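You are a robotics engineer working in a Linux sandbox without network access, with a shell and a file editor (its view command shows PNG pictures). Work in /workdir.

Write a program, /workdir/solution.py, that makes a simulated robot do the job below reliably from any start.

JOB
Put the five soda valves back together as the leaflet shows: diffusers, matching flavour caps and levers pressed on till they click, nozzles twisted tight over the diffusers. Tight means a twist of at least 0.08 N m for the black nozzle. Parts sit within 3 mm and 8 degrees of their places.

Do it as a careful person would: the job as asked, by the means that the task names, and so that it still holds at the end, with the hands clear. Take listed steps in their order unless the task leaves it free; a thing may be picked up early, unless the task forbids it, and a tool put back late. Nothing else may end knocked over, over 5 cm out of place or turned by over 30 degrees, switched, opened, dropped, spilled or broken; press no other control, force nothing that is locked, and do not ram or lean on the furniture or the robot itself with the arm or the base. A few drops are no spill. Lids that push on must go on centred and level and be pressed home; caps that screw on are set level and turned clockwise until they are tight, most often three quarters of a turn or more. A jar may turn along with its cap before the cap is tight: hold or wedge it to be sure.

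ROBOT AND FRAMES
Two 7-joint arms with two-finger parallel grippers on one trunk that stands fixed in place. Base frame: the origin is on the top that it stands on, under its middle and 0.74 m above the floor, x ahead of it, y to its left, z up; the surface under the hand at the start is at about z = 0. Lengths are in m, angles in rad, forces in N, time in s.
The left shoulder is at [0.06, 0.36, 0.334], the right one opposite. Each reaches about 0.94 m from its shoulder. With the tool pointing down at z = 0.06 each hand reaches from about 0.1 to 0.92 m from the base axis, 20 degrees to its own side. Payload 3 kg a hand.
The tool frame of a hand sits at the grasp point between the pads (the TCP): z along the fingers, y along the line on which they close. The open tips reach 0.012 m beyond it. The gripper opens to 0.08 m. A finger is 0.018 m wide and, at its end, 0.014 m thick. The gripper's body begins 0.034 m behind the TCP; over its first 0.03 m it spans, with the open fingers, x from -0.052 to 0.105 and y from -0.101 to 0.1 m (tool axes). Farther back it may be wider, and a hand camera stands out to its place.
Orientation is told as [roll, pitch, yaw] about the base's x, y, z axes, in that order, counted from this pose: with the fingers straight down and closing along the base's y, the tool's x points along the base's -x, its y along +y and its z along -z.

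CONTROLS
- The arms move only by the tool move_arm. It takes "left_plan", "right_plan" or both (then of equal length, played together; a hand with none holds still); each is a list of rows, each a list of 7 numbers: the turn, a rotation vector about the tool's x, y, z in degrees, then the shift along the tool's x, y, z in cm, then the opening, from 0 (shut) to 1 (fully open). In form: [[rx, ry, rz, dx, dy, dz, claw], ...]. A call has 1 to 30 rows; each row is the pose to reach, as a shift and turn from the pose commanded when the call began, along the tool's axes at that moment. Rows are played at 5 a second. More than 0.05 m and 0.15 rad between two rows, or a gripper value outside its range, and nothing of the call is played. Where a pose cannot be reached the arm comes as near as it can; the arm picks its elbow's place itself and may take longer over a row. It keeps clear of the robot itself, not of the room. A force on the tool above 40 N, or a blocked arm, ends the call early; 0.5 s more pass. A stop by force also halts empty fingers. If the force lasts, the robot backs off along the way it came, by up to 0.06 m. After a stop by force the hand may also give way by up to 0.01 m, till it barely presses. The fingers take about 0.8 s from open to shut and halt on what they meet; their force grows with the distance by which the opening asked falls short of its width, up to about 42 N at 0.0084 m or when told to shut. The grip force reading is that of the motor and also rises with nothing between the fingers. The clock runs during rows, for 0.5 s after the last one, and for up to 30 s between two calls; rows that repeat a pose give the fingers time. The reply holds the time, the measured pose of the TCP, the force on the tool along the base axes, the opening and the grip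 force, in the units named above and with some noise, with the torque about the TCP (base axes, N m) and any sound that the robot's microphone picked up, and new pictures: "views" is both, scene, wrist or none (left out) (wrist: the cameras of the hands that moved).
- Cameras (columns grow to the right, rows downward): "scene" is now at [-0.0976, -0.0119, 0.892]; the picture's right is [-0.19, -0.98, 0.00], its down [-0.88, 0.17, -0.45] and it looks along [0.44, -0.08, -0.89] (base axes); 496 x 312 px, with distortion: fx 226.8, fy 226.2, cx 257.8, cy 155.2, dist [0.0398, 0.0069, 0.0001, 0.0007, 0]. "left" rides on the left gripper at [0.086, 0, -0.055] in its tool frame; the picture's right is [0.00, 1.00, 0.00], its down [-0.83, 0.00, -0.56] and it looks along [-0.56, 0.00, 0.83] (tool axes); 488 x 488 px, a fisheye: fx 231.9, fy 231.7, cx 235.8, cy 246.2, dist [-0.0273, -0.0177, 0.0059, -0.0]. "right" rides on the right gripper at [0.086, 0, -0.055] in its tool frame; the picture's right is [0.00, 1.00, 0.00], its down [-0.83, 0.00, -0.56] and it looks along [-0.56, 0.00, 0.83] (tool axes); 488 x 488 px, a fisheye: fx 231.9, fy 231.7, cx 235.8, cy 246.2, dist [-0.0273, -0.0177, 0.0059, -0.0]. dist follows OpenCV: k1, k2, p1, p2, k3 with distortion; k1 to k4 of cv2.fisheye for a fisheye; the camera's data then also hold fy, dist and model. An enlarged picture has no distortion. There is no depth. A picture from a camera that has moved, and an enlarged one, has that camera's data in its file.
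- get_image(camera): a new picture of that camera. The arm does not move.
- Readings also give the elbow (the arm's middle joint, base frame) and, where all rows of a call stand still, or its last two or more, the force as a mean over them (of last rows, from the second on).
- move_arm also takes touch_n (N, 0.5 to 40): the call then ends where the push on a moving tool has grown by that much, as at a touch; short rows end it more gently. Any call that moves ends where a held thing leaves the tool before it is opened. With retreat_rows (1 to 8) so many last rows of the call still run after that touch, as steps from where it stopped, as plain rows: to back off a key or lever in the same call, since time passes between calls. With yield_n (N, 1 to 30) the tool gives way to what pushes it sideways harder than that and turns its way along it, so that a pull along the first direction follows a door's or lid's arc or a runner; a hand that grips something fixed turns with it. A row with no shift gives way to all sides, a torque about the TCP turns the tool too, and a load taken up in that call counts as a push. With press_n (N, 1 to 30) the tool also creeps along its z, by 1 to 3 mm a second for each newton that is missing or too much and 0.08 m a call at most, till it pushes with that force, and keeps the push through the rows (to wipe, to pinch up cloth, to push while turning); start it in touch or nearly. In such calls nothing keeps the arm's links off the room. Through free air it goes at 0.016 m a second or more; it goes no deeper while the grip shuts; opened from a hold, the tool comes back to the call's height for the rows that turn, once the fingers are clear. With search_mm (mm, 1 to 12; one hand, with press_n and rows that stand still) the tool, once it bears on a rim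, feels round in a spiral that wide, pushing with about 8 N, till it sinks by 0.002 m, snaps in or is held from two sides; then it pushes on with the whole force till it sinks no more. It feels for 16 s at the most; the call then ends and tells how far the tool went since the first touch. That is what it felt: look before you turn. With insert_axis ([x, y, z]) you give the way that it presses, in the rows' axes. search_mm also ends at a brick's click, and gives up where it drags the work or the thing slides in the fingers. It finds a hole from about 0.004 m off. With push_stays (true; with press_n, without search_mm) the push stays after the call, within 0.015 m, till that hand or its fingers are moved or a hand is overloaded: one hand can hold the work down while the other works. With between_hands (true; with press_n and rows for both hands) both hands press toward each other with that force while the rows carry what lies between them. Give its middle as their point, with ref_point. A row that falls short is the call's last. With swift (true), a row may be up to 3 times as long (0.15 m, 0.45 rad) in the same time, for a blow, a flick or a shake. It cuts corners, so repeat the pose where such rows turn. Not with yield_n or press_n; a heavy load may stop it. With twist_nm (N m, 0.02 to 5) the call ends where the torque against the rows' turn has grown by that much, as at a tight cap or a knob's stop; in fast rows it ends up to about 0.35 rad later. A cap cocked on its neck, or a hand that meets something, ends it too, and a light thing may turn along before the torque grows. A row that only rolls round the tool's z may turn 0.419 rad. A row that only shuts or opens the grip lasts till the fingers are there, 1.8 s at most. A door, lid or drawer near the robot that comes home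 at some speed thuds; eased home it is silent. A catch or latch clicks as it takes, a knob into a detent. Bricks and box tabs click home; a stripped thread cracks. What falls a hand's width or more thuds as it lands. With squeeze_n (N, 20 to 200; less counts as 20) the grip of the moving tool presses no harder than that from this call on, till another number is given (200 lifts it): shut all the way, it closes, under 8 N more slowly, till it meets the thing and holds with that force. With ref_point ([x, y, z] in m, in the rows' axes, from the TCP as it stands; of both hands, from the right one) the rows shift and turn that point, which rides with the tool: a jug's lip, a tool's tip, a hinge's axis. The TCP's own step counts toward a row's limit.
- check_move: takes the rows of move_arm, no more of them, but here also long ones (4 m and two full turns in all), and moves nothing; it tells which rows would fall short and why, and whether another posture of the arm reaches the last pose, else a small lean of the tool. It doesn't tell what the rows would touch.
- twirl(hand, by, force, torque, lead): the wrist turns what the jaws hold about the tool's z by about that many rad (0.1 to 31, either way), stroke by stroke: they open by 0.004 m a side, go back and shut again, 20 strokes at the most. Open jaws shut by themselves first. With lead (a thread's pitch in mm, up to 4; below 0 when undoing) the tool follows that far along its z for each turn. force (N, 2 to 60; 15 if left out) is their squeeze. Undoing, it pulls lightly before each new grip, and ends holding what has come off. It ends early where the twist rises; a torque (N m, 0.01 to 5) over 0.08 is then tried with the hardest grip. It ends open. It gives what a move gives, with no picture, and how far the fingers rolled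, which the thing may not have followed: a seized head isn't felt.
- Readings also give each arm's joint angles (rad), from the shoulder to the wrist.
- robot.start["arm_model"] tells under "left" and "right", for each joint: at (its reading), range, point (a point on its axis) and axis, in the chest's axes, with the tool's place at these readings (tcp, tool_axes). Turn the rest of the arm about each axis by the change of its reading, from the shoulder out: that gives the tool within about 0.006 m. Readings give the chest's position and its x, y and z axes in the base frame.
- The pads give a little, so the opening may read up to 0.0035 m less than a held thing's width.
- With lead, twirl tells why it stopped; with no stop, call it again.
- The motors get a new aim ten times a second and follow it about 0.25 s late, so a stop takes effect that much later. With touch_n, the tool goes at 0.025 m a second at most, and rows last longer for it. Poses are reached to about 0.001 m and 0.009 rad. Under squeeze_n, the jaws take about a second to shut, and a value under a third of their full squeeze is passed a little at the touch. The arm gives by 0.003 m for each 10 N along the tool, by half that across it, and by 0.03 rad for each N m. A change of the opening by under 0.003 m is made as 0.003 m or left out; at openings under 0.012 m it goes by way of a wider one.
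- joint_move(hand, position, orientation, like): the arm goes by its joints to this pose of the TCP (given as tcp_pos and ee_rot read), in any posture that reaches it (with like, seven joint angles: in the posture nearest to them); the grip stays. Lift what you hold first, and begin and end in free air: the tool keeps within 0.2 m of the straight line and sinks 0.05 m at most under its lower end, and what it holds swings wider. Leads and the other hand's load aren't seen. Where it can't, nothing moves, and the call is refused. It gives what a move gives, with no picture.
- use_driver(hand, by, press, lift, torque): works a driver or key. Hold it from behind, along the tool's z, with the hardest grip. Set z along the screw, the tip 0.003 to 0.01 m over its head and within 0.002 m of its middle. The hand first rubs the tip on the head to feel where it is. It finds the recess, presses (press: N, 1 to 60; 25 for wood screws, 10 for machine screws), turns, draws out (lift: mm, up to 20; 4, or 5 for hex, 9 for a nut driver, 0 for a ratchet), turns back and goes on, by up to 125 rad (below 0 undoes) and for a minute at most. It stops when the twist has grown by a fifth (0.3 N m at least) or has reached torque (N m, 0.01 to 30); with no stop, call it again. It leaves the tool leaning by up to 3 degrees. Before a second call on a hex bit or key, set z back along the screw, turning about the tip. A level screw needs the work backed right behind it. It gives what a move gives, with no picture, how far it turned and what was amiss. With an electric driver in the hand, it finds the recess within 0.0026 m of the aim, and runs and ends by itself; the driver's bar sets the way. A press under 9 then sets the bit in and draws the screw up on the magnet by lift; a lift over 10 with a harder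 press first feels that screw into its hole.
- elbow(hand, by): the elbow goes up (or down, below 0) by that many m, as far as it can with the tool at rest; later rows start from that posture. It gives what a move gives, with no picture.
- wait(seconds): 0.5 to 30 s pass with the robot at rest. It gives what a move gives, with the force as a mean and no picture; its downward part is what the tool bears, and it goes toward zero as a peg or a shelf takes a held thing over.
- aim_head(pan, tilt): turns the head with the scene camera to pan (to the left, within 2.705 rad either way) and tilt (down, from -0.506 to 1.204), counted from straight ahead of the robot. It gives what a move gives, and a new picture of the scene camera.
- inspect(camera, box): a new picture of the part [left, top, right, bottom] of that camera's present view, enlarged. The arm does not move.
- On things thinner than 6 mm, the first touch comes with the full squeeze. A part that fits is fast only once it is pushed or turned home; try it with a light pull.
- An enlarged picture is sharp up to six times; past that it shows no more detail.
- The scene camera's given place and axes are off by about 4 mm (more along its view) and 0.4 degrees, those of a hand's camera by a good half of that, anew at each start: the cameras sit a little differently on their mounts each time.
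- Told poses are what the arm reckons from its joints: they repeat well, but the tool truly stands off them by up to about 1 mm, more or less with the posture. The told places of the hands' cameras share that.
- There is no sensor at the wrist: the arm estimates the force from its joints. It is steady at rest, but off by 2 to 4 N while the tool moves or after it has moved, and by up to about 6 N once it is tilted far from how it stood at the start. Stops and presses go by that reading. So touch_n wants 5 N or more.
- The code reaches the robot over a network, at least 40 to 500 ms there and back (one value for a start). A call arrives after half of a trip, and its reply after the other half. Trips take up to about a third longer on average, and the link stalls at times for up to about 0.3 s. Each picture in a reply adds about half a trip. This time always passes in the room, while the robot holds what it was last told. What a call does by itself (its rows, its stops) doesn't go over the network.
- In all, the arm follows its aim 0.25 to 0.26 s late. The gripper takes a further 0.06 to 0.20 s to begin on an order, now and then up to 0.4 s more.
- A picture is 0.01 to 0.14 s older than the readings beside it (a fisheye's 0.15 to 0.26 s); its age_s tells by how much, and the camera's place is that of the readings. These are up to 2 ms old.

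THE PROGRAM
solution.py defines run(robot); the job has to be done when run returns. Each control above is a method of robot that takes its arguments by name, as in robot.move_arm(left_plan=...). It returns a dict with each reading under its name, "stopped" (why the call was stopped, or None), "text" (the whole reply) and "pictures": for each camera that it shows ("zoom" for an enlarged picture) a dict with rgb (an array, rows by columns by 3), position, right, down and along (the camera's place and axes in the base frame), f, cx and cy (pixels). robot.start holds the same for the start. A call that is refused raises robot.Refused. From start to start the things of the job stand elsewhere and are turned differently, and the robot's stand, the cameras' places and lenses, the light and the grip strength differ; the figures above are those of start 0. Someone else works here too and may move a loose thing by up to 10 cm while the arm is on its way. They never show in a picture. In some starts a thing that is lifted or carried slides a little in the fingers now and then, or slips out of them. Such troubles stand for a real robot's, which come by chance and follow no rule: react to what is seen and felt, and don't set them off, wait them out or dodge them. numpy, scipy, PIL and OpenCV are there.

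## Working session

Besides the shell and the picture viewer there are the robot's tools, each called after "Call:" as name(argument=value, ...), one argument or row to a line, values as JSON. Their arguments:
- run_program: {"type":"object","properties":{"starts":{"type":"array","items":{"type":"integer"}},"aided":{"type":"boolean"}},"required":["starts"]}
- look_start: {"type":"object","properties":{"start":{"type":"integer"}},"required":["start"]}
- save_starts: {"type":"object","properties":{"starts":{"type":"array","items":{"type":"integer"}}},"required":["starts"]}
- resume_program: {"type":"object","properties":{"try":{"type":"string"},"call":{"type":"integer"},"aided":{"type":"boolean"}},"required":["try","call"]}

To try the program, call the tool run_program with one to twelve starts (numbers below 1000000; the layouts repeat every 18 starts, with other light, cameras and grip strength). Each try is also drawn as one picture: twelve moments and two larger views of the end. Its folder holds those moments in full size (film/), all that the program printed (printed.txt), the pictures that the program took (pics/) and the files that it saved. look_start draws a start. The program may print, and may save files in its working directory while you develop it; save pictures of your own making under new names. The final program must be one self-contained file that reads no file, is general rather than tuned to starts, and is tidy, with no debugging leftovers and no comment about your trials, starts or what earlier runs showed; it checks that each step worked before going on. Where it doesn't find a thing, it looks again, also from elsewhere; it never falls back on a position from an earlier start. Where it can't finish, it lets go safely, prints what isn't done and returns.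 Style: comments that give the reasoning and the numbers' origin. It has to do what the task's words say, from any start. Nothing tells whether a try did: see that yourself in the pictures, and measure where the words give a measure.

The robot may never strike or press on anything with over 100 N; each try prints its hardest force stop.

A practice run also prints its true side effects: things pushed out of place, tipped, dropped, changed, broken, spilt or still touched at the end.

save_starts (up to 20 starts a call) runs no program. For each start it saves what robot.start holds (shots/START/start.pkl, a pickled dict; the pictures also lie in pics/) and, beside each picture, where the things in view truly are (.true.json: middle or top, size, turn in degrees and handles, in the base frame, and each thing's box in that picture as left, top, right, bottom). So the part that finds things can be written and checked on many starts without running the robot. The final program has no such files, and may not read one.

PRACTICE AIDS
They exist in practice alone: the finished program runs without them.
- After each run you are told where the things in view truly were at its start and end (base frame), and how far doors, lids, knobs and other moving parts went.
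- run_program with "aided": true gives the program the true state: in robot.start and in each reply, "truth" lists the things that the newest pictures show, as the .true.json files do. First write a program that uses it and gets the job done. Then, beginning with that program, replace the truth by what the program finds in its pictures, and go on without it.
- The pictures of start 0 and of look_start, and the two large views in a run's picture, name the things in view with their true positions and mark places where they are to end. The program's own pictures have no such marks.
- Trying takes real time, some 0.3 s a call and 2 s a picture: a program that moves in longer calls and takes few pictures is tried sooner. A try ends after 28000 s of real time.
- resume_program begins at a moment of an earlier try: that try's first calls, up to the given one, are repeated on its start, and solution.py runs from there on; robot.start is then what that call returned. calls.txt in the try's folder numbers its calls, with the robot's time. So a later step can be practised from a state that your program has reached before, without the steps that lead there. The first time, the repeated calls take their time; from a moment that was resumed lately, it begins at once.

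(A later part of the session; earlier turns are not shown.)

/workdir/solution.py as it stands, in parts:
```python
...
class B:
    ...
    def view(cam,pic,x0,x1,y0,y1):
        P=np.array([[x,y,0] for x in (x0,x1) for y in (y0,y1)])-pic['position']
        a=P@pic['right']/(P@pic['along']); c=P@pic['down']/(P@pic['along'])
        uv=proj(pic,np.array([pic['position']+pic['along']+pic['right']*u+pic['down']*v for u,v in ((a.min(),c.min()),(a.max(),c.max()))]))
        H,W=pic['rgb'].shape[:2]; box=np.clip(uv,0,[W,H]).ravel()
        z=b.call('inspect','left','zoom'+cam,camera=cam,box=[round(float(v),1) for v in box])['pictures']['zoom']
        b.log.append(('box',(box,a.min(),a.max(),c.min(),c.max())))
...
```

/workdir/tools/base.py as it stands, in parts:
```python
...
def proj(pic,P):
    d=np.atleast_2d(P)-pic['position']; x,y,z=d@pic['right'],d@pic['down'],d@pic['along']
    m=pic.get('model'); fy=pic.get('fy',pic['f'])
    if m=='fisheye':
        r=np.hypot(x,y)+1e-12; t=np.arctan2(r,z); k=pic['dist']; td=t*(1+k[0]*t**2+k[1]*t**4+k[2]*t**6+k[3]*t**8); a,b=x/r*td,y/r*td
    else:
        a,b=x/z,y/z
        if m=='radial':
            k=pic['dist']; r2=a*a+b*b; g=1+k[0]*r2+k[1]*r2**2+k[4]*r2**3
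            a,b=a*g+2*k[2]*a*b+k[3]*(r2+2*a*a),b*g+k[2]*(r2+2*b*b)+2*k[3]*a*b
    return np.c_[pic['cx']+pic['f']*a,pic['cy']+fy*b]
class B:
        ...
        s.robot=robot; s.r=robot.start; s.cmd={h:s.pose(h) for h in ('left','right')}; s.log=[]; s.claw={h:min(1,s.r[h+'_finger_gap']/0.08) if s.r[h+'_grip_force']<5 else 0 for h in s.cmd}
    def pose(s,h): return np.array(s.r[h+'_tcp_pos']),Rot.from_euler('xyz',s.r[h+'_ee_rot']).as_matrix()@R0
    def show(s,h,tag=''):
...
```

View /tmp/a.png

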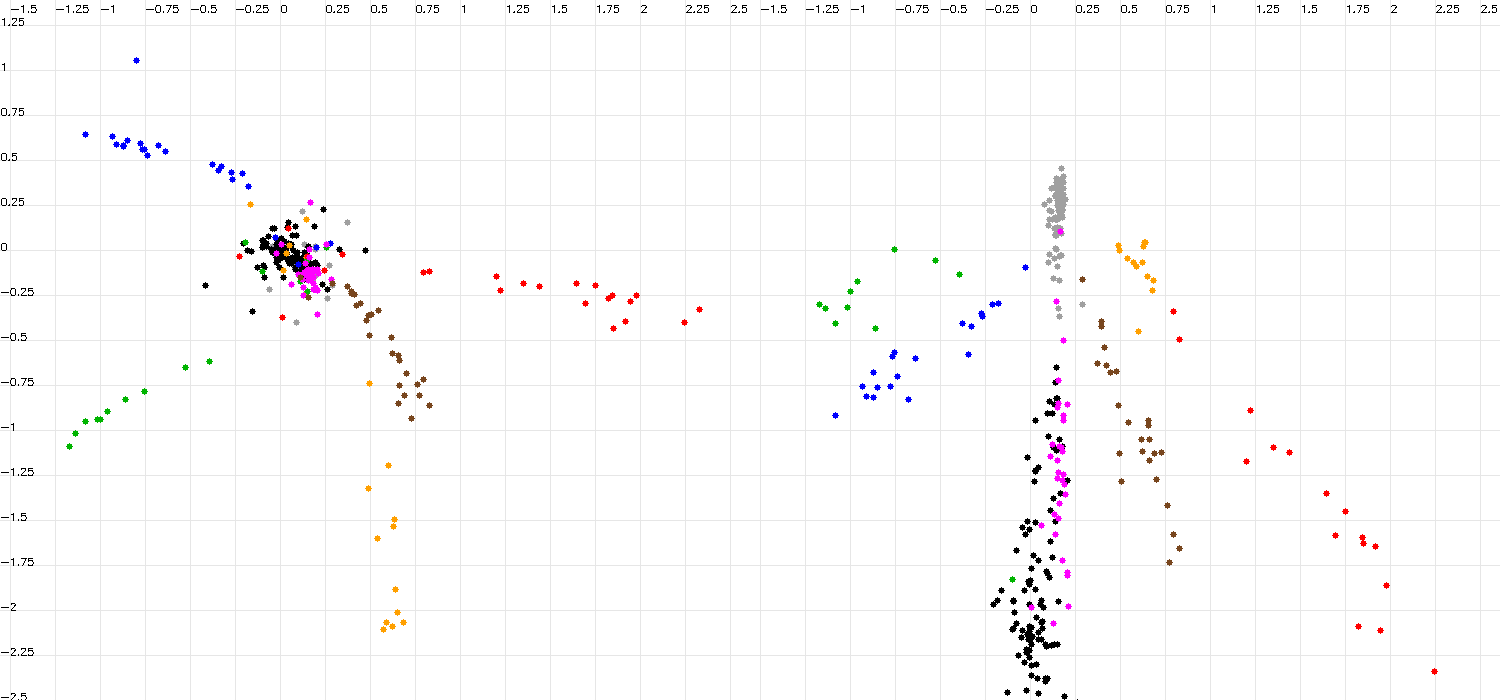

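```bash
cd /workdir; mkdir -p src; cat > src/a_model.py <<'EOF'
"""Put five soda valves together in the leaflet's order: diffusers, nozzles, caps, levers.

The hand cameras map the table from above and are calibrated on the block's coloured rings.
Each part is measured from close by before it is gripped, again in the fingers just before it
is fitted, and a last time on its seat. Hand, grip and way are chosen against a model of all
that stands around. One arm works at a time while the other waits high above its shoulder.

Lengths are in m and angles in rad, in the base frame unless said otherwise.
"""
import itertools
from dataclasses import dataclass, replace
from functools import cached_property

import cv2
import numpy as np
from scipy.optimize import least_squares, linear_sum_assignment
from scipy.spatial.transform import Rotation

UP = np.array([0.0, 0.0, 1.0])


class Setback(Exception):
    """A step did not work; the job takes a new look and goes on from what it sees."""


# ---------------------------------------------------------------------------------- geometry

def about_z(angle):
    c, s = np.cos(angle), np.sin(angle)
    return np.array([[c, -s, 0], [s, c, 0], [0, 0, 1]])


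def about_y(angle):
    c, s = np.cos(angle), np.sin(angle)
    return np.array([[c, 0, s], [0, 1, 0], [-s, 0, c]])


def unit(vectors):
    return vectors / (np.linalg.norm(vectors, axis=-1, keepdims=True) + 1e-12)


def heading(vector):
    return np.arctan2(vector[1], vector[0])


@dataclass(frozen=True, eq=False)
class Frame:
    """A place and three axes (the columns)."""
    origin: np.ndarray
    axes: np.ndarray

    def __matmul__(self, inner):
        return Frame(self.outward(inner.origin), self.axes @ inner.axes)

    def outward(self, points):
        return np.asarray(points) @ self.axes.T + self.origin

    def inward(self, points):
        return (np.asarray(points) - self.origin) @ self.axes

    def inverse(self):
        return Frame(-self.origin @ self.axes, self.axes.T)


def level(x=0.0, y=0.0, z=0.0, yaw=0.0):
    return Frame(np.array([x, y, z], float), about_z(yaw))


@dataclass(frozen=True, eq=False)
class Solid:
    """A box about a frame. Rounding its z edges fully makes it a cylinder."""
    frame: Frame
    half: np.ndarray
    margin: float = 0.0         # how far to keep off it, by how well its place is known
    rounding: float = 0.0

    def within(self, frame):
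        return replace(self, frame=frame @ self.frame)

    def distance(self, points):
        over = np.abs(self.frame.inward(points)) - self.half
        flat = over[:, :2] + self.rounding
        side = np.hypot(*np.maximum(flat, 0).T) + np.minimum(flat.max(1), 0) - self.rounding
        both = np.stack([side, over[:, 2]])
        return np.hypot(*np.maximum(both, 0)) + np.minimum(both.max(0), 0)

    def corners(self, grow=0.0):
        angles = np.radians(np.arange(15, 360, 30))
        rim = np.c_[np.cos(angles), np.sin(angles)]
        rim = np.sign(rim) * (self.half[:2] - self.rounding) + rim * (self.rounding + grow)
        return self.frame.outward([[*xy, z] for xy in rim for z in (-self.half[2], self.half[2])])

    def skin(self, spacing):
        ticks = [np.linspace(-1, 1, int(2 * h / spacing) + 2) for h in self.half]
        lattice = np.stack(np.meshgrid(*ticks), -1).reshape(-1, 3)
        return self.frame.outward(lattice[np.abs(lattice).max(1) == 1] * self.half)


def box(xs, ys, zs, margin=0.0):
    spans = np.array([xs, ys, zs], float)
    return Solid(level(*spans.mean(1)), np.ptp(spans, axis=1) / 2, margin)


def cylinder(x, y, radius, zs, margin=0.0):
    half = np.array([radius, radius, (zs[1] - zs[0]) / 2])
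    return Solid(level(x, y, np.mean(zs)), half, margin, radius)


# Edges are arrays of points along them, each row with its direction: x, y, z, dx, dy, dz.

def circle_edge(radius, z, angles):
    c, s = np.cos(angles), np.sin(angles)
    return np.c_[radius * c, radius * s, np.full_like(c, z), -s, c, 0 * c]


def line_edge(start, end, spacing=0.0015):
    start, way = np.asarray(start), np.subtract(end, start)
    count = max(2, int(np.linalg.norm(way) / spacing))
    shares = (np.arange(count) + 0.5) / count
    return np.c_[start + shares[:, None] * way, np.tile(unit(way), (count, 1))]


def turned_edges(profile, eye):
    """The edges that a convex turned shape, given as (z, radius) pairs, shows to the eye."""
    away, bearing = np.hypot(eye[0], eye[1]), heading(eye)
    angles = np.linspace(0, 2 * np.pi, 40, endpoint=False)
    edges, facing = [], [np.full(len(angles), eye[2] < profile[0][0])]
    for (z0, r0), (z1, r1) in itertools.pairwise(profile):
        graze = (r0 + (r1 - r0) * (eye[2] - z0) / (z1 - z0)) / away
        facing.append(np.cos(angles - bearing) > graze)
        if abs(graze) < 1:
            for angle in bearing + np.arccos(graze) * np.array([-1, 1]):
                edges.append(line_edge(about_z(angle) @ [r0, 0, z0], about_z(angle) @ [r1, 0, z1]))
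    facing.append(np.full(len(angles), eye[2] > profile[-1][0]))
    for k, (z, radius) in enumerate(profile):
        # The rims at the ends are sharp; a bend in between shows only where it is the outline.
        sharp = k in (0, len(profile) - 1)
        shown = facing[k] | facing[k + 1] if sharp else facing[k] ^ facing[k + 1]
        edges.append(circle_edge(radius, z, angles[shown]))
    return np.vstack(edges)


def box_outline(solid, eye):
    """The edges of a box between a face that the eye sees and one that it does not."""
    edges = []
    eye = solid.frame.inward(eye) / solid.half
    for along, first, second in itertools.product(range(3), (-1, 1), (-1, 1)):
        a, b = (along + 1) % 3, (along + 2) % 3
        if (eye[a] * first > 1) != (eye[b] * second > 1):
            ends = np.zeros((2, 3))
            ends[:, along], ends[:, a], ends[:, b] = (-0.7, 0.7), first, second
            # Short edges get as many points as long ones: they alone tell a lengthwise shift.
            edges.append(line_edge(*solid.frame.outward(ends * solid.half), solid.half[along] / 8))
    return np.vstack(edges)


def in_sight(points, eye, solids):
    """Which of the points none of the solids hides from the eye."""
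    steps = np.arange(0.003, 0.1, 0.003)
    rays = (points[:, None] + unit(eye - points)[:, None] * steps[:, None]).reshape(-1, 3)
    free = np.ones(len(rays), bool)
    for solid in solids:
        free &= solid.distance(rays) > 0
    return free.reshape(len(points), -1).all(1)


# ------------------------------------------------------------------------ the things of the job
# All sizes were measured in enlarged pictures from the calibrated hand cameras. A part's frame
# lies in the middle of its foot, with z toward its top; a lever's x runs along its paddle.

@dataclass(frozen=True, eq=False)
class Kind:
    name: str
    radius: float
    height: float
    grip: float             # where the TCP holds it, above its foot
    row: float              # its seat's place on the valve, behind the pin
    mouth: float            # the height at which its foot meets the pin, boss, stud or slot
    seat: float             # the height of its foot when it is home
    profile: tuple = ()     # the turned body, as (z, radius)


BLOCK_TOP = 0.050
VALVE_PITCH = 0.068
RING_RADIUS = 0.0168
DIFFUSER = Kind('diffuser', 0.009, 0.022, 0.015, 0.0, 0.067, 0.056, ((0, 0.0085), (0.016, 0.009)))
NOZZLE = Kind('nozzle', 0.017, 0.043, 0.018, 0.0, 0.056, BLOCK_TOP,
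              ((0, 0.0165), (0.022, 0.0167), (0.043, 0.012)))
CAP = Kind('cap', 0.012, 0.017, 0.015, -0.0515, 0.059, BLOCK_TOP, ((0, 0.012), (0.0162, 0.012)))
LEVER = Kind('lever', 0.014, 0.088, 0.072, 0.0515, 0.066, BLOCK_TOP)
DIFFUSER_NUB = ((0.016, 0.005), (0.020, 0.005), (0.022, 0.0035))
LEVER_BOXES = (box((-0.006, 0.006), (-0.002, 0.002), (0, 0.054)),
               box((-0.014, 0.014), (-0.004, 0.004), (0.054, 0.088)))
RACK_HALF = (0.05, 0.085)
RACK_TOP = 0.006
RACK_SOCKETS = ((-0.03, 0.06), (-0.03, 0.0), (-0.03, -0.06), (0.03, 0.03), (0.03, -0.03))
LEAFLET_WIDTH, LEAFLET_LENGTH, LEAFLET_LEAN = 0.42, 0.31, np.radians(25)
# Hues, as directions in the plane of log(red / green) and log(blue / green).
FLAVOURS = {'red': -5, 'brown': -48, 'orange': -75, 'green': -142, 'blue': 138}


@dataclass(frozen=True, eq=False)
class Part:
    kind: Kind
    colour: str
    frame: Frame

    def within(self, frame):
        return replace(self, frame=frame @ self.frame)

    @property
    def middle(self):
        return self.frame.outward(UP * self.kind.height / 2)

    @property
    def axis(self):
        return self.frame.axes[:, 2]

    def solids(self, margin=0.0):
        kind = self.kind
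        shapes = LEVER_BOXES if kind is LEVER else [cylinder(0, 0, kind.radius, (0, kind.height))]
        return [replace(shape, margin=margin).within(self.frame) for shape in shapes]

    def edges(self, eye, screens=()):
        """The edges that it shows to the eye past the screens, in its own frame."""
        own_eye = self.frame.inward(eye)
        if self.kind is LEVER:
            stem, paddle = (box_outline(shape, own_eye) for shape in LEVER_BOXES)
            edges = np.vstack([stem[in_sight(stem[:, :3], own_eye, LEVER_BOXES[1:])], paddle])
        else:
            edges = turned_edges(self.kind.profile, own_eye)
        if self.kind is DIFFUSER:
            nub = turned_edges(DIFFUSER_NUB, own_eye)[::3]
            body = cylinder(0, 0, DIFFUSER.radius, (0, DIFFUSER_NUB[0][0]))
            edges = np.vstack([edges, nub[in_sight(nub[:, :3], own_eye, [body])]])
        return edges[in_sight(self.frame.outward(edges[:, :3]), eye, screens)]


def seat_of(kind, valve):
    """A part's home in the block's frame, which lies on the table under the middle pin."""
    return level(kind.row, (valve - 2) * VALVE_PITCH, kind.seat)


def block_solids():
    solids = [box((-0.078, 0.078), (-0.193, 0.193), (0, 0.004), 0.001),
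              box((-0.070, 0.070), (-0.168, 0.168), (0, BLOCK_TOP), 0.001)]
    for y in np.arange(-2, 3) * VALVE_PITCH:
        solids += [cylinder(CAP.row, y, 0.006, (BLOCK_TOP, CAP.mouth), 0.001),
                   cylinder(0, y, 0.0122, (BLOCK_TOP, NOZZLE.mouth), 0.001),
                   cylinder(0, y, 0.003, (BLOCK_TOP, DIFFUSER.mouth), 0.002),
                   box((0.046, 0.057), (y - 0.0095, y + 0.0095), (BLOCK_TOP, LEVER.mouth), 0.002)]
    return solids


def rack_solids():
    x, y = RACK_HALF
    return [box((-x, x), (-y, y), (0, RACK_TOP), 0.001)] + [
        box((x - 0.007, x + 0.007), (y - 0.011, y + 0.011), (0, 0.026), 0.004)
        for x, y in RACK_SOCKETS]


def leaflet_solids():
    """The sheet and the room for its prop; the frame lies in the middle of the lower edge."""
    ys = (-LEAFLET_WIDTH / 2, LEAFLET_WIDTH / 2)
    sheet = box((0, 0.01), ys, (0, LEAFLET_LENGTH), 0.012)
    return [sheet.within(Frame(np.zeros(3), about_y(LEAFLET_LEAN))),
            box((0.05, 0.17), ys, (0, 0.09), 0.008), box((0.09, 0.16), ys, (0, 0.18), 0.008)]


def hand_solids(gap):
    """The hand in its tool frame: from the data sheet and from pictures of it from the side."""
    solids = []
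    for side in (-1, 1):
        # A finger: the pad, then two steps for the crank that leads outward behind it.
        for inner, outer, zs in ((0, 0.014, (-0.011, 0.0115)), (0.009, 0.020, (-0.019, -0.011)),
                                 (0.012, 0.026, (-0.035, -0.019))):
            solids.append(box((-0.0095, 0.0095), side * (gap / 2 + np.array([inner, outer])), zs))
    camera = Solid(Frame(np.array([0.092, 0, -0.068]), about_y(-0.6)), np.full(3, 0.0135))
    return solids + [box((-0.022, 0.022), (-0.102, 0.102), (-0.060, -0.0345)),
                     box((-0.032, 0.032), (-0.104, 0.104), (-0.155, -0.060)),
                     box((-0.053, -0.028), (-0.018, 0.018), (-0.087, -0.046)),
                     box((0.030, 0.080), (-0.006, 0.006), (-0.100, -0.072)), camera]

EOF
cat > src/b_vision.py <<'EOF'

# ----------------------------------------------------------------------------------- pictures

class Picture:
    """A picture and its camera. The trim shifts and turns the told camera to where it truly is."""

    def __init__(self, data, trim=np.zeros(6), screens=()):
        self.data = data
        self.screens = list(screens)    # the camera's own hand, which hides part of the view
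        self.told = Frame(np.array(data['position']),
                          np.c_[data['right'], data['down'], data['along']])
        self.camera = self.trimmed(trim)
        self.eye = self.camera.origin
        self.size = np.array(data['rgb'].shape[1::-1])

    def trimmed(self, trim):
        return self.told @ Frame(trim[:3], Rotation.from_rotvec(trim[3:]).as_matrix())

    def project(self, points, camera=None):
        """Columns and rows of points. The told centre counts from the picture's corner."""
        x, y, z = np.moveaxis((camera or self.camera).inward(points), -1, 0)
        data, radius = self.data, np.hypot(x, y) + 1e-12
        if data.get('model') == 'fisheye':
            angle = np.minimum(np.arctan2(radius, z), 1.4)
            scale = angle * np.polyval([*data['dist'][::-1], 1], angle ** 2) / radius
        else:
            # Only enlarged pictures of the head camera are measured in, and they are plain.
            scale = 1 / np.maximum(z, 1e-3)
        return np.stack([data['cx'] + data['f'] * x * scale,
                         data['cy'] + data.get('fy', data['f']) * y * scale], -1) - 0.5

    def shows(self, pixels):
        inside = ((pixels > 1) & (pixels < self.size - 2)).all(-1)
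        if self.data.get('model') == 'fisheye':
            off_centre = np.linalg.norm(pixels - [self.data['cx'], self.data['cy']], axis=-1)
            inside &= off_centre < 0.48 * self.size[0]
        return inside

    def pixel_at(self, point):
        """The length that one pixel spans at a point."""
        return np.linalg.norm(point - self.eye) / self.data['f']

    @cached_property
    def rgb(self):
        return cv2.GaussianBlur(np.asarray(self.data['rgb'], np.float32), (0, 0), 0.7)

    @cached_property
    def tones(self):
        """The root evens out the contrast of edges in the light and in the shade."""
        return np.sqrt(self.rgb + 4)


def sample(image, pixels):
    flat = pixels.reshape(len(pixels), -1, 2).astype(np.float32)
    values = cv2.remap(image, flat, None, cv2.INTER_LINEAR, borderMode=cv2.BORDER_REPLICATE)
    return values.reshape(pixels.shape[:-1] + image.shape[2:])


# ------------------------------------------------------------------- finding things by colour

CELL = 0.002


def grid(xs, ys):
    return np.stack(np.meshgrid(np.arange(*xs, CELL), np.arange(*ys, CELL), indexing='ij'), -1)


def top_view(picture, cells, z, screens=(), grow=0.003):
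    """The picture laid on the cells of a level plane, and which of them it really shows."""
    pixels = picture.project(np.dstack([cells, np.full(cells.shape[:2], z)]))
    seen, eye = picture.shows(pixels).astype(np.uint8), picture.eye
    for solid in [*screens, *picture.screens]:
        rays = solid.corners(grow) - eye
        shadow = eye[:2] + rays[:, :2] * (eye[2] - z) / np.maximum(-rays[:, 2:], 0.003)
        outline = ((shadow - cells[0, 0]) / CELL)[:, ::-1].round().astype(np.int32)
        cv2.fillConvexPoly(seen, cv2.convexHull(outline), 0)
    return sample(picture.rgb, pixels), seen > 0


def colours(rgb, seen, local=False):
    """Masks of the colours of the job. Judged against the table, they are free of the camera's
    cast and exposure; judged against the table nearby, also of shadows and glare."""
    if seen.sum() < 100:
        return {name: np.zeros_like(seen) for name in ('table', 'white', 'black', 'vivid', *FLAVOURS)}
    logs = np.log(rgb + 6)      # the offset keeps the grain in dark places from counting as colour
    blueness = (logs[..., 2] - logs[..., 0])[seen]
    table = np.median(rgb[seen][blueness >= np.median(blueness)], axis=0)
    around = table
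    if local:
        around = cv2.medianBlur(np.where(seen[..., None], rgb, table).astype(np.uint8), 41)
    red, green, blue = np.moveaxis(logs - np.log(table + 6), -1, 0)
    near = logs - np.log(around + 6.0)
    # The table is pale blue, so against it grey lies at (0.14, -0.12) in the plane of hues.
    a, b = red - green - 0.14, blue - green + 0.12
    hue, strength = np.degrees(np.arctan2(b, a)), np.hypot(a, b)
    warmth, light = near[..., 0] - near[..., 2], near.max(-1)
    is_red = (np.abs(hue) < 24) & (strength > 0.45)
    earthy = (hue > -105) & (hue < -10) & ~is_red
    yellower = 25 * light - hue > 62        # orange is both lighter and yellower than brown
    masks = {'red': is_red,
             'brown': earthy & ~yellower & (strength > 0.17) & (light < 0.15),
             'orange': earthy & yellower & (strength > 0.4),
             'green': ((hue < -105) | (hue > 175)) & (strength > 0.35),
             'blue': (hue > 100) & (hue < 175) & (warmth < -0.3),
             'vivid': (strength > 0.4) | (earthy & (strength > 0.17)),
             'white': (warmth > 0.1) & (strength < 0.17) & (light > (0.1 if local else -0.2)),
             'table': (np.abs(warmth) < 0.13) & (light > -0.9)}
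    masks['black'] = (light < -0.65) & (strength < 0.35) & ~masks['brown']
    return {name: mask & seen for name, mask in masks.items()}


def colour_shares(pictures, cells, z):
    """For each colour and cell: the share of the pictures that show this colour there."""
    views = [top_view(picture, cells, z) for picture in pictures]
    masks = [colours(*view) for view in views]
    count = np.maximum(sum(seen for _, seen in views), 1)
    return {name: (sum(m[name] for m in masks) / count).astype(np.float32) for name in masks[0]}


def locate(pictures, cells, pattern):
    """The level frame in which a pattern fits best, and how well (up to 1).

    The pattern lists (colour, weight, z, xs, ys): points where the colour must or must not be.
    The things of the work place face the robot, so turns of up to 30 degrees are tried."""
    shares = {z: colour_shares(pictures, cells, z) for z in {entry[2] for entry in pattern}}
    pad, (rows, columns) = 160, cells.shape[:2]
    layers = [np.pad(cv2.GaussianBlur(shares[z][colour], (0, 0), 1.5), pad)
              for colour, _, z, _, _ in pattern]
    best = (-np.inf, None)
    for yaw in np.radians(np.arange(-30, 31, 1.5)):
        total = np.zeros((rows, columns), np.float32)
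        for layer, (_, weight, _, xs, ys) in zip(layers, pattern):
            points = np.array(list(itertools.product(xs, ys))) @ about_z(yaw)[:2, :2].T
            for i, j in (points / CELL).round().astype(int) + pad:
                total += layer[i:i + rows, j:j + columns] * (weight / len(points))
        if total.max() > best[0]:
            best = (total.max(), level(*cells.reshape(-1, 2)[total.argmax()], 0, yaw))
    return best[1], best[0]


VALVE_YS = np.arange(-2, 3) * VALVE_PITCH
BLOCK_PATTERN = (
    ('vivid', 0.6, BLOCK_TOP, CAP.row + np.array([-0.009, 0.009]), [*VALVE_YS - 0.009, *VALVE_YS + 0.009]),
    ('vivid', -0.3, BLOCK_TOP, [CAP.row], [*VALVE_YS - 0.022, *VALVE_YS + 0.022]),
    ('vivid', -0.3, BLOCK_TOP, [CAP.row + 0.022], VALVE_YS),
    ('white', 0.4, BLOCK_TOP, [-0.005, 0.005], VALVE_YS))
RACK_PATTERN = (
    ('white', 0.5, RACK_TOP, [-0.046, 0.046], np.linspace(-0.08, 0.08, 7)),
    ('white', 0.5, RACK_TOP, np.linspace(-0.045, 0.045, 5), [-0.081, 0, 0.081]),
    ('white', -0.5, RACK_TOP, [-0.054, 0.054], np.linspace(-0.08, 0.08, 7)),
    ('white', -0.5, RACK_TOP, np.linspace(-0.045, 0.045, 5), [-0.089, 0.089]))
LEAFLET_PATTERN = (
    ('white', 0.4, 0.0, [0.005], np.linspace(-0.205, 0.205, 11)),
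    ('white', -0.4, 0.0, [-0.005], np.linspace(-0.205, 0.205, 11)),
    ('white', 0.3, 0.04, [0.04 * np.tan(LEAFLET_LEAN)], [-0.205, 0.205]),
    ('white', -0.3, 0.04, [0.04 * np.tan(LEAFLET_LEAN)], [-0.215, 0.215]),
    ('white', 0.3, 0.12, [0.12 * np.tan(LEAFLET_LEAN)], np.linspace(-0.2, 0.2, 11)))


def table_bounds(pictures, cells):
    """The lowest and the highest x and y of the table top."""
    table = (colour_shares(pictures, cells, 0.0)['table'] > 0.45).astype(np.uint8)
    table = cv2.morphologyEx(table, cv2.MORPH_OPEN, np.ones((15, 15), np.uint8))
    if not table.any():
        raise Setback('the table is not in view')
    return cells[table > 0].min(0), cells[table > 0].max(0)


def find_parts(pictures, cells, screens, floor=0.0):
    """Loose parts, the surest first: patches of a part's colour that are just about its size."""
    wanted = [(DIFFUSER, 'white'), (NOZZLE, 'black')] + [(CAP, name) for name in FLAVOURS]
    # Laid on a plane through the parts' bodies, the patches of all views overlap at the parts.
    views = [top_view(picture, cells, floor + 0.015, screens) for picture in pictures]
    masks = [colours(*view, local=True) for view in views]
    seen = sum(view[1] for view in views).astype(np.float32)
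    away = np.hypot(*np.mgrid[-25:26, -25:26]) * CELL
    scores = []
    for kind, colour in wanted:
        votes = sum(mask[colour] for mask in masks).astype(np.float32)
        inner, outer = away < 0.8 * kind.radius, np.abs(away - 2.2 * kind.radius) < 0.004
        inside, outside = (
            cv2.filter2D(votes, -1, area / area.sum())
            / np.maximum(cv2.filter2D(seen, -1, area / area.sum()), 0.8) for area in (inner, outer))
        scores.append(cv2.GaussianBlur(inside - 1.5 * outside, (0, 0), 1.0))
    scores, parts = np.array(scores), []
    while scores.max() > 0.42 and len(parts) < 40:
        which, i, j = np.unravel_index(scores.argmax(), scores.shape)
        parts.append(Part(*wanted[which], level(*cells[i, j], floor)))
        scores[:, np.linalg.norm(cells - cells[i, j], axis=-1) < parts[-1].kind.radius + 0.012] = 0
    return parts


# -------------------------------------------------------------------- measuring things by edges

def edge_pixels(picture, frame, edges, camera=None):
    """Where the points of the edges fall in the picture, and the directions across them."""
    pixels = picture.project(frame.outward(edges[:, :3]), camera)
    along = picture.project(frame.outward(edges[:, :3] + 1e-4 * edges[:, 3:]), camera) - pixels
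    return pixels, unit(along[:, ::-1] * [1, -1])


def contrast(tones, pixels, across):
    """How clearly the colour steps across these places, from 0 to 1."""
    step = np.linalg.norm(sample(tones, pixels + across) - sample(tones, pixels - across), axis=-1)
    return step ** 2 / (step ** 2 + 0.6 ** 2)     # grain alone makes steps of about 0.2


def nearest_edges(picture, pixels, across, reach):
    """The clearest step within reach (pixels) of each place, and a weight for it."""
    shifts = np.linspace(-reach, reach, 41)
    line = pixels[:, None] + shifts[:, None] * across[:, None]
    step = np.linalg.norm(sample(picture.tones, line + across[:, None])
                          - sample(picture.tones, line - across[:, None]), axis=-1)
    peak = np.zeros(step.shape, bool)
    peak[:, 1:-1] = (step[:, 1:-1] >= step[:, :-2]) & (step[:, 1:-1] > step[:, 2:])
    clear = peak * step ** 2 / (step ** 2 + 0.6 ** 2)
    chosen = np.arange(len(line)), (clear * (1 - 0.4 * (shifts / reach) ** 2)).argmax(1)
    return line[chosen], clear[chosen]


def fit_edges(pictures, predict, start, spread, reaches):
    """Parameters that bring predicted edges onto those seen; each is about 0 give or take its
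    spread. predict(parameters) gives edge_pixels for every picture. Also tells which share of
    the edges is really there."""
    values = np.array(start, float)
    for reach in reaches:
        found = [(across, *nearest_edges(picture, pixels, across, reach))
                 for picture, (pixels, across) in zip(pictures, predict(values))]

        def misses(trial):
            return np.concatenate([((pixels - seen) * across).sum(1)
                                   for (pixels, _), (across, seen, _) in zip(predict(trial), found)])

        weights = np.concatenate([clear for _, _, clear in found])
        for _ in range(2):
            # Steps that belong to something else lie far off and lose their say.
            say = np.sqrt(weights / (1 + (3 * misses(values) / reach) ** 2)) * 3 / reach
            values = least_squares(lambda trial: np.r_[say * misses(trial), trial / spread],
                                   values, x_scale=spread, max_nfev=4).x
    return values, np.mean((weights > 0.3) & (np.abs(misses(values)) < 0.6 * reach))


def ring_edges():
    ring = circle_edge(RING_RADIUS, BLOCK_TOP + 0.0003, np.linspace(0, 2 * np.pi, 36, endpoint=False))
    return np.vstack([ring + [CAP.row, y, 0, 0, 0, 0] for y in VALVE_YS])


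def visible_rings(picture, block, screens):
    edges = ring_edges()
    points = block.outward(edges[:, :3])
    return edges[in_sight(points, picture.eye, [*screens, *picture.screens])
                 & picture.shows(picture.project(points))]


def calibrate(pictures, block, screens):
    """A hand camera's trim and the block's frame, from views of the rings from several sides:
    an error of the mount turns with the hand, while the rings stay."""
    rings = [visible_rings(picture, block, screens) for picture in pictures]

    def predict(values):
        return [edge_pixels(picture, block @ level(*values[6:]), edges, picture.trimmed(values[:6]))
                for picture, edges in zip(pictures, rings)]

    # The data sheet puts the mount within about 2 mm and 0.004 rad.
    spread = np.array([0.002] * 3 + [0.004] * 3 + [0.005, 0.005, 0.001, 0.03])
    values, support = fit_edges(pictures, predict, np.zeros(10), spread, (12, 8, 5, 3, 2))
    return values[:6], block @ level(*values[6:]), support


def fit_block(picture, block, screens):
    """The block as the arm reckons it in this very posture, which may differ by about 1 mm."""
    edges = visible_rings(picture, block, screens)
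    if len(edges) < 20:
        return block
    values, support = fit_edges(
        [picture], lambda values: [edge_pixels(picture, block @ level(*values), edges)],
        np.zeros(3), np.array([0.0005, 0.0005, 0.0003]), (4, 2.5, 2))
    return block @ level(*values) if support > 0.5 else block


def fit_part(picture, part, frame_for, ranges, spread, screens=()):
    """Measure a part. frame_for(parameters) places it; each parameter is tried over its range.
    Gives the part and the share of its edges that the picture bears out."""
    screens = [*screens, *picture.screens]
    # The ranges' steps move an edge by up to about 1 mm, so edges are widened to that.
    blur = max(0.0008 / picture.pixel_at(part.middle), 1.0)
    tones = cv2.GaussianBlur(picture.tones, (0, 0), 0.7 * blur)
    trials = np.array(list(itertools.product(*ranges)))
    edges = replace(part, frame=frame_for(trials.mean(0))).edges(picture.eye, screens)
    if len(edges) < 20:
        return part, 0.0
    pixels, across = map(np.array, zip(*(edge_pixels(picture, frame_for(t), edges) for t in trials)))
    scores = contrast(tones, pixels, blur * across) - contrast(tones, pixels, blur * across[..., ::-1] * [1, -1])
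    scores, results = scores.mean(1), []
    for _ in range(3):
        start = scores.argmax()
        scores[np.abs(pixels - pixels[start]).mean((1, 2)) < 2 * blur] = -1
        values, support = fit_edges(
            [picture], lambda values: [edge_pixels(picture, frame_for(values), edges)],
            trials[start], np.array(spread), (2.5 * blur, 1.5 * blur, max(blur, 1.6)))
        results.append((replace(part, frame=frame_for(values)), support))
    return max(results, key=lambda result: result[1])


def span(limit, step):
    return np.arange(-limit, limit + step / 2, step)


def fit_standing(picture, part, reach, screens):
    """A part that may have shifted on what it stands on."""
    return fit_part(picture, part, lambda v: level(*v) @ part.frame,
                    [span(reach, 0.0012)] * 2, [0.02] * 2, screens)


def fit_held(picture, part, tool):
    """A part that may have slid and swivelled between the flat pads."""
    held = tool.inverse() @ part.frame
    # A shift toward the camera changes the picture little and is tried in longer steps.
    toward = unit((tool.inward(picture.eye) - tool.inward(part.middle)) * [1, 0, 1])
    aside = np.cross(toward, [0, 1, 0])

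    def frame_for(v):
        return tool @ Frame(v[0] * aside + v[1] * toward + [0, v[3], 0], about_y(v[2])) @ held

    swivels = span(0.24, 0.03 if part.kind is LEVER else 0.08)
    return fit_part(picture, part, frame_for, [span(0.0096, 0.0012), span(0.009, 0.003), swivels, [0]],
                    [0.004, 0.002, 0.05, 0.0003])

EOF
cat > tools/dev.py <<'EOF'
import sys,pickle,glob,time,os
sys.path.insert(0,'/workdir/tools')
for f in sorted(glob.glob('/workdir/src/[a-y]_*.py')): exec(compile(open(f).read(),f,'exec'))
def toolframe(r,h): return Frame(np.array(r[h+'_tcp_pos']),Rotation.from_euler('xyz',r[h+'_ee_rot']).as_matrix()@np.diag([-1.,1,-1]))
def overlay(pic,part,text='',size=360,screens=()):
    e=part.edges(pic.eye,[*screens,*pic.screens]); px=pic.project(part.frame.outward(e[:,:3]))
    if not len(px): px=pic.project(part.middle[None])
    c=(px.max(0)+px.min(0))/2; w=max(np.ptp(px,axis=0).max()*0.85,30); s=size/2/w
    im=cv2.warpAffine(np.ascontiguousarray(pic.data['rgb'][...,::-1]),np.array([[s,0,size/2-s*c[0]],[0,s,size/2-s*c[1]]]),(size,size),flags=cv2.INTER_CUBIC)
    im=(255*(im/255.)**0.7).astype(np.uint8)
    for p in (px-c)*s+size/2: cv2.circle(im,(int(round(p[0])),int(round(p[1]))),1,(0,0,255) if part.colour not in('red','orange') else (0,255,0),-1)
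    for k,t in enumerate(text.split('\n')): cv2.putText(im,t,(2,12+13*k),0,0.42,(0,255,255))
    return im
def mont(ims,cols,out='/tmp/a.png'):
    H=max(i.shape[0] for i in ims);W=max(i.shape[1] for i in ims); M=np.zeros((-(-len(ims)//cols)*H,cols*W,3),np.uint8)
    for k,i in enumerate(ims): M[k//cols*H:k//cols*H+i.shape[0],k%cols*W:k%cols*W+i.shape[1]]=i
    cv2.imwrite(out,M)
EOF
cat > /tmp/g.py <<'EOF'
exec(open('/workdir/tools/dev.py').read())
np.set_printoptions(precision=4,suppress=True)
for s in (20,32):
    L=pickle.load(open(f'runs/010_start{s}/log.pkl','rb')); hd=[r for t,r in L if t=='head'][0]
    P=[Picture(r['pictures']['zoom'],screens=[x.within(toolframe(hd,t[4:])) for x in hand_solids(0.08)[:7]]) for t,r in L if t in('zoomleft','zoomright')]
    H=[Picture(r['pictures']['zoom']) for t,r in L if t=='zoomscene']
    t0=time.time(); cells=grid((0,0.95),(-1,1)); lo,hi=table_bounds(P+H,cells); print(lo,hi,time.time()-t0)
    cells=grid((0.0,hi[0]),(lo[1],hi[1])); F=[]
    for pat in (BLOCK_PATTERN,RACK_PATTERN,LEAFLET_PATTERN):
        f,sc=locate(P,cells,pat); print(f.origin,heading(f.axes[:,0]),sc,time.time()-t0); F.append(f)
    S=[x.within(f) for f,g in zip(F,(block_solids,rack_solids,leaflet_solids)) for x in g()]
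    S+=[x for xy in RACK_SOCKETS for x in Part(LEVER,'black',F[1]@level(*xy,RACK_TOP)).solids()]
    S+=[cylinder(0.05,y,0.09,(0,0.35)) for y in (0.36,-0.36)]+[box((-0.1,0.06),(y-0.1,y+0.1),(0,0.14)) for y in (0.36,-0.36)]+[cylinder(0,0,0.06,(0,0.15))]
    T=[t for t in hd['truth'] if 'lever' not in t['name']]; o=[]
    for p in find_parts(P,cells,S):
        t=min(T,key=lambda t:np.linalg.norm(p.middle-t['centre'])); o.append('%s%s:%.1f'%(p.colour,'' if t['name'].startswith(p.colour) else '!!',1000*np.linalg.norm((p.middle-t['centre'])[:2])))
    print(len(o),o,time.time()-t0)
ims=[]
for run,h,trim in (('006','left',np.zeros(6)),('007','right',np.load('/tmp/c0r.npy')+[0,0,0,0.0021,-0.0021,0])):
    L=pickle.load(open(f'runs/{run}_start0/log.pkl','rb'))
    for (t0,r0),(t,r) in zip(L,L[1:]):
        if t in('part','done','held','over') and 'clock' in r0:
            tf=toolframe(r0,h); pic=Picture(r['pictures']['zoom'],trim,[x.within(tf) for x in hand_solids(r0[h+'_finger_gap']+0.001)[:7]])
            if np.linalg.norm(pic.eye-tf.origin)>0.15: continue
            tt=min(r['truth'],key=lambda q:np.linalg.norm((tf.origin-q['centre'])*[1,1,0.1]))
            if np.linalg.norm((tf.origin-tt['centre'])[:2])>0.02: continue
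            kind={'diffuser':DIFFUSER,'nozzle':NOZZLE,'cap':CAP,'lever':LEVER}[tt['name'].split()[-1]]
            part=Part(kind,tt['name'].split()[0],level(*tt['centre'][:2],tt['foot_top_z'][0])); t1=time.time()
            q,sup=fit_standing(pic,part,0.012,[]); ims.append(overlay(pic,q,'%s %.2f %s %.1fs'%(t,sup,np.round((q.middle-part.middle)*1000,1),time.time()-t1),size=440))
mont(ims[:12],4)
EOF
python3 /tmp/g.py
```

```text
[ 0.    -0.538] [0.744 0.774] 0.5721683502197266
[0.316 0.118 0.   ] 0.0 0.82791805 0.9526889324188232
[ 0.404 -0.216  0.   ] 0.026179938779914945 0.6146313 1.3711085319519043
[0.516 0.158 0.   ] -0.026179938779914945 0.8177992 2.0305240154266357
22 ['black:1.4', 'blue:1.4', 'red:2.0', 'black:1.0', 'brown:2.2', 'white:3.0', 'orange:1.4', 'white:4.1', 'white:2.2', 'black:0.0', 'white:2.8', 'black:1.4', 'black:2.0', 'green:4.1', 'white:2.8', 'black:223.9', 'white!!:290.4', 'blue!!:358.8', 'black!!:202.6', 'black!!:311.7', 'black!!:252.5', 'black!!:160.2'] 2.6030759811401367
[ 0.    -0.886] [0.748 0.406] 0.5093033313751221
[ 0.314 -0.228  0.   ] 0.0 0.80067897 0.8780279159545898
[ 0.404 -0.562  0.   ] -0.026179938779914945 0.6740473 1.289374828338623
[ 0.528 -0.202  0.   ] 0.026179938779914945 0.7998342 1.9002001285552979
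22 ['blue:5.0', 'green:4.1', 'black:2.2', 'black:6.3', 'black:1.4', 'black:4.5', 'red:3.6', 'white!!:95.2', 'black:6.7', 'white!!:96.5', 'orange:3.0', 'white:4.5', 'brown:2.2', 'white:3.6', 'white:4.5', 'white:179.9', 'black!!:229.0', 'white:177.4', 'black!!:204.0', 'black!!:201.3', 'black!!:195.4', 'black!!:195.8'] 2.4865658283233643Traceback (most recent call last):
  File "/tmp/g.py", line 20, in <module>
    L=pickle.load(open(f'runs/{run}_start0/log.pkl','rb'))
                  ~~~~^^^^^^^^^^^^^^^^^^^^^^^^^^^^^^^^^^^
FileNotFoundError: [Errno 2] No such file or directory: 'runs/006_start0/log.pkl'
```

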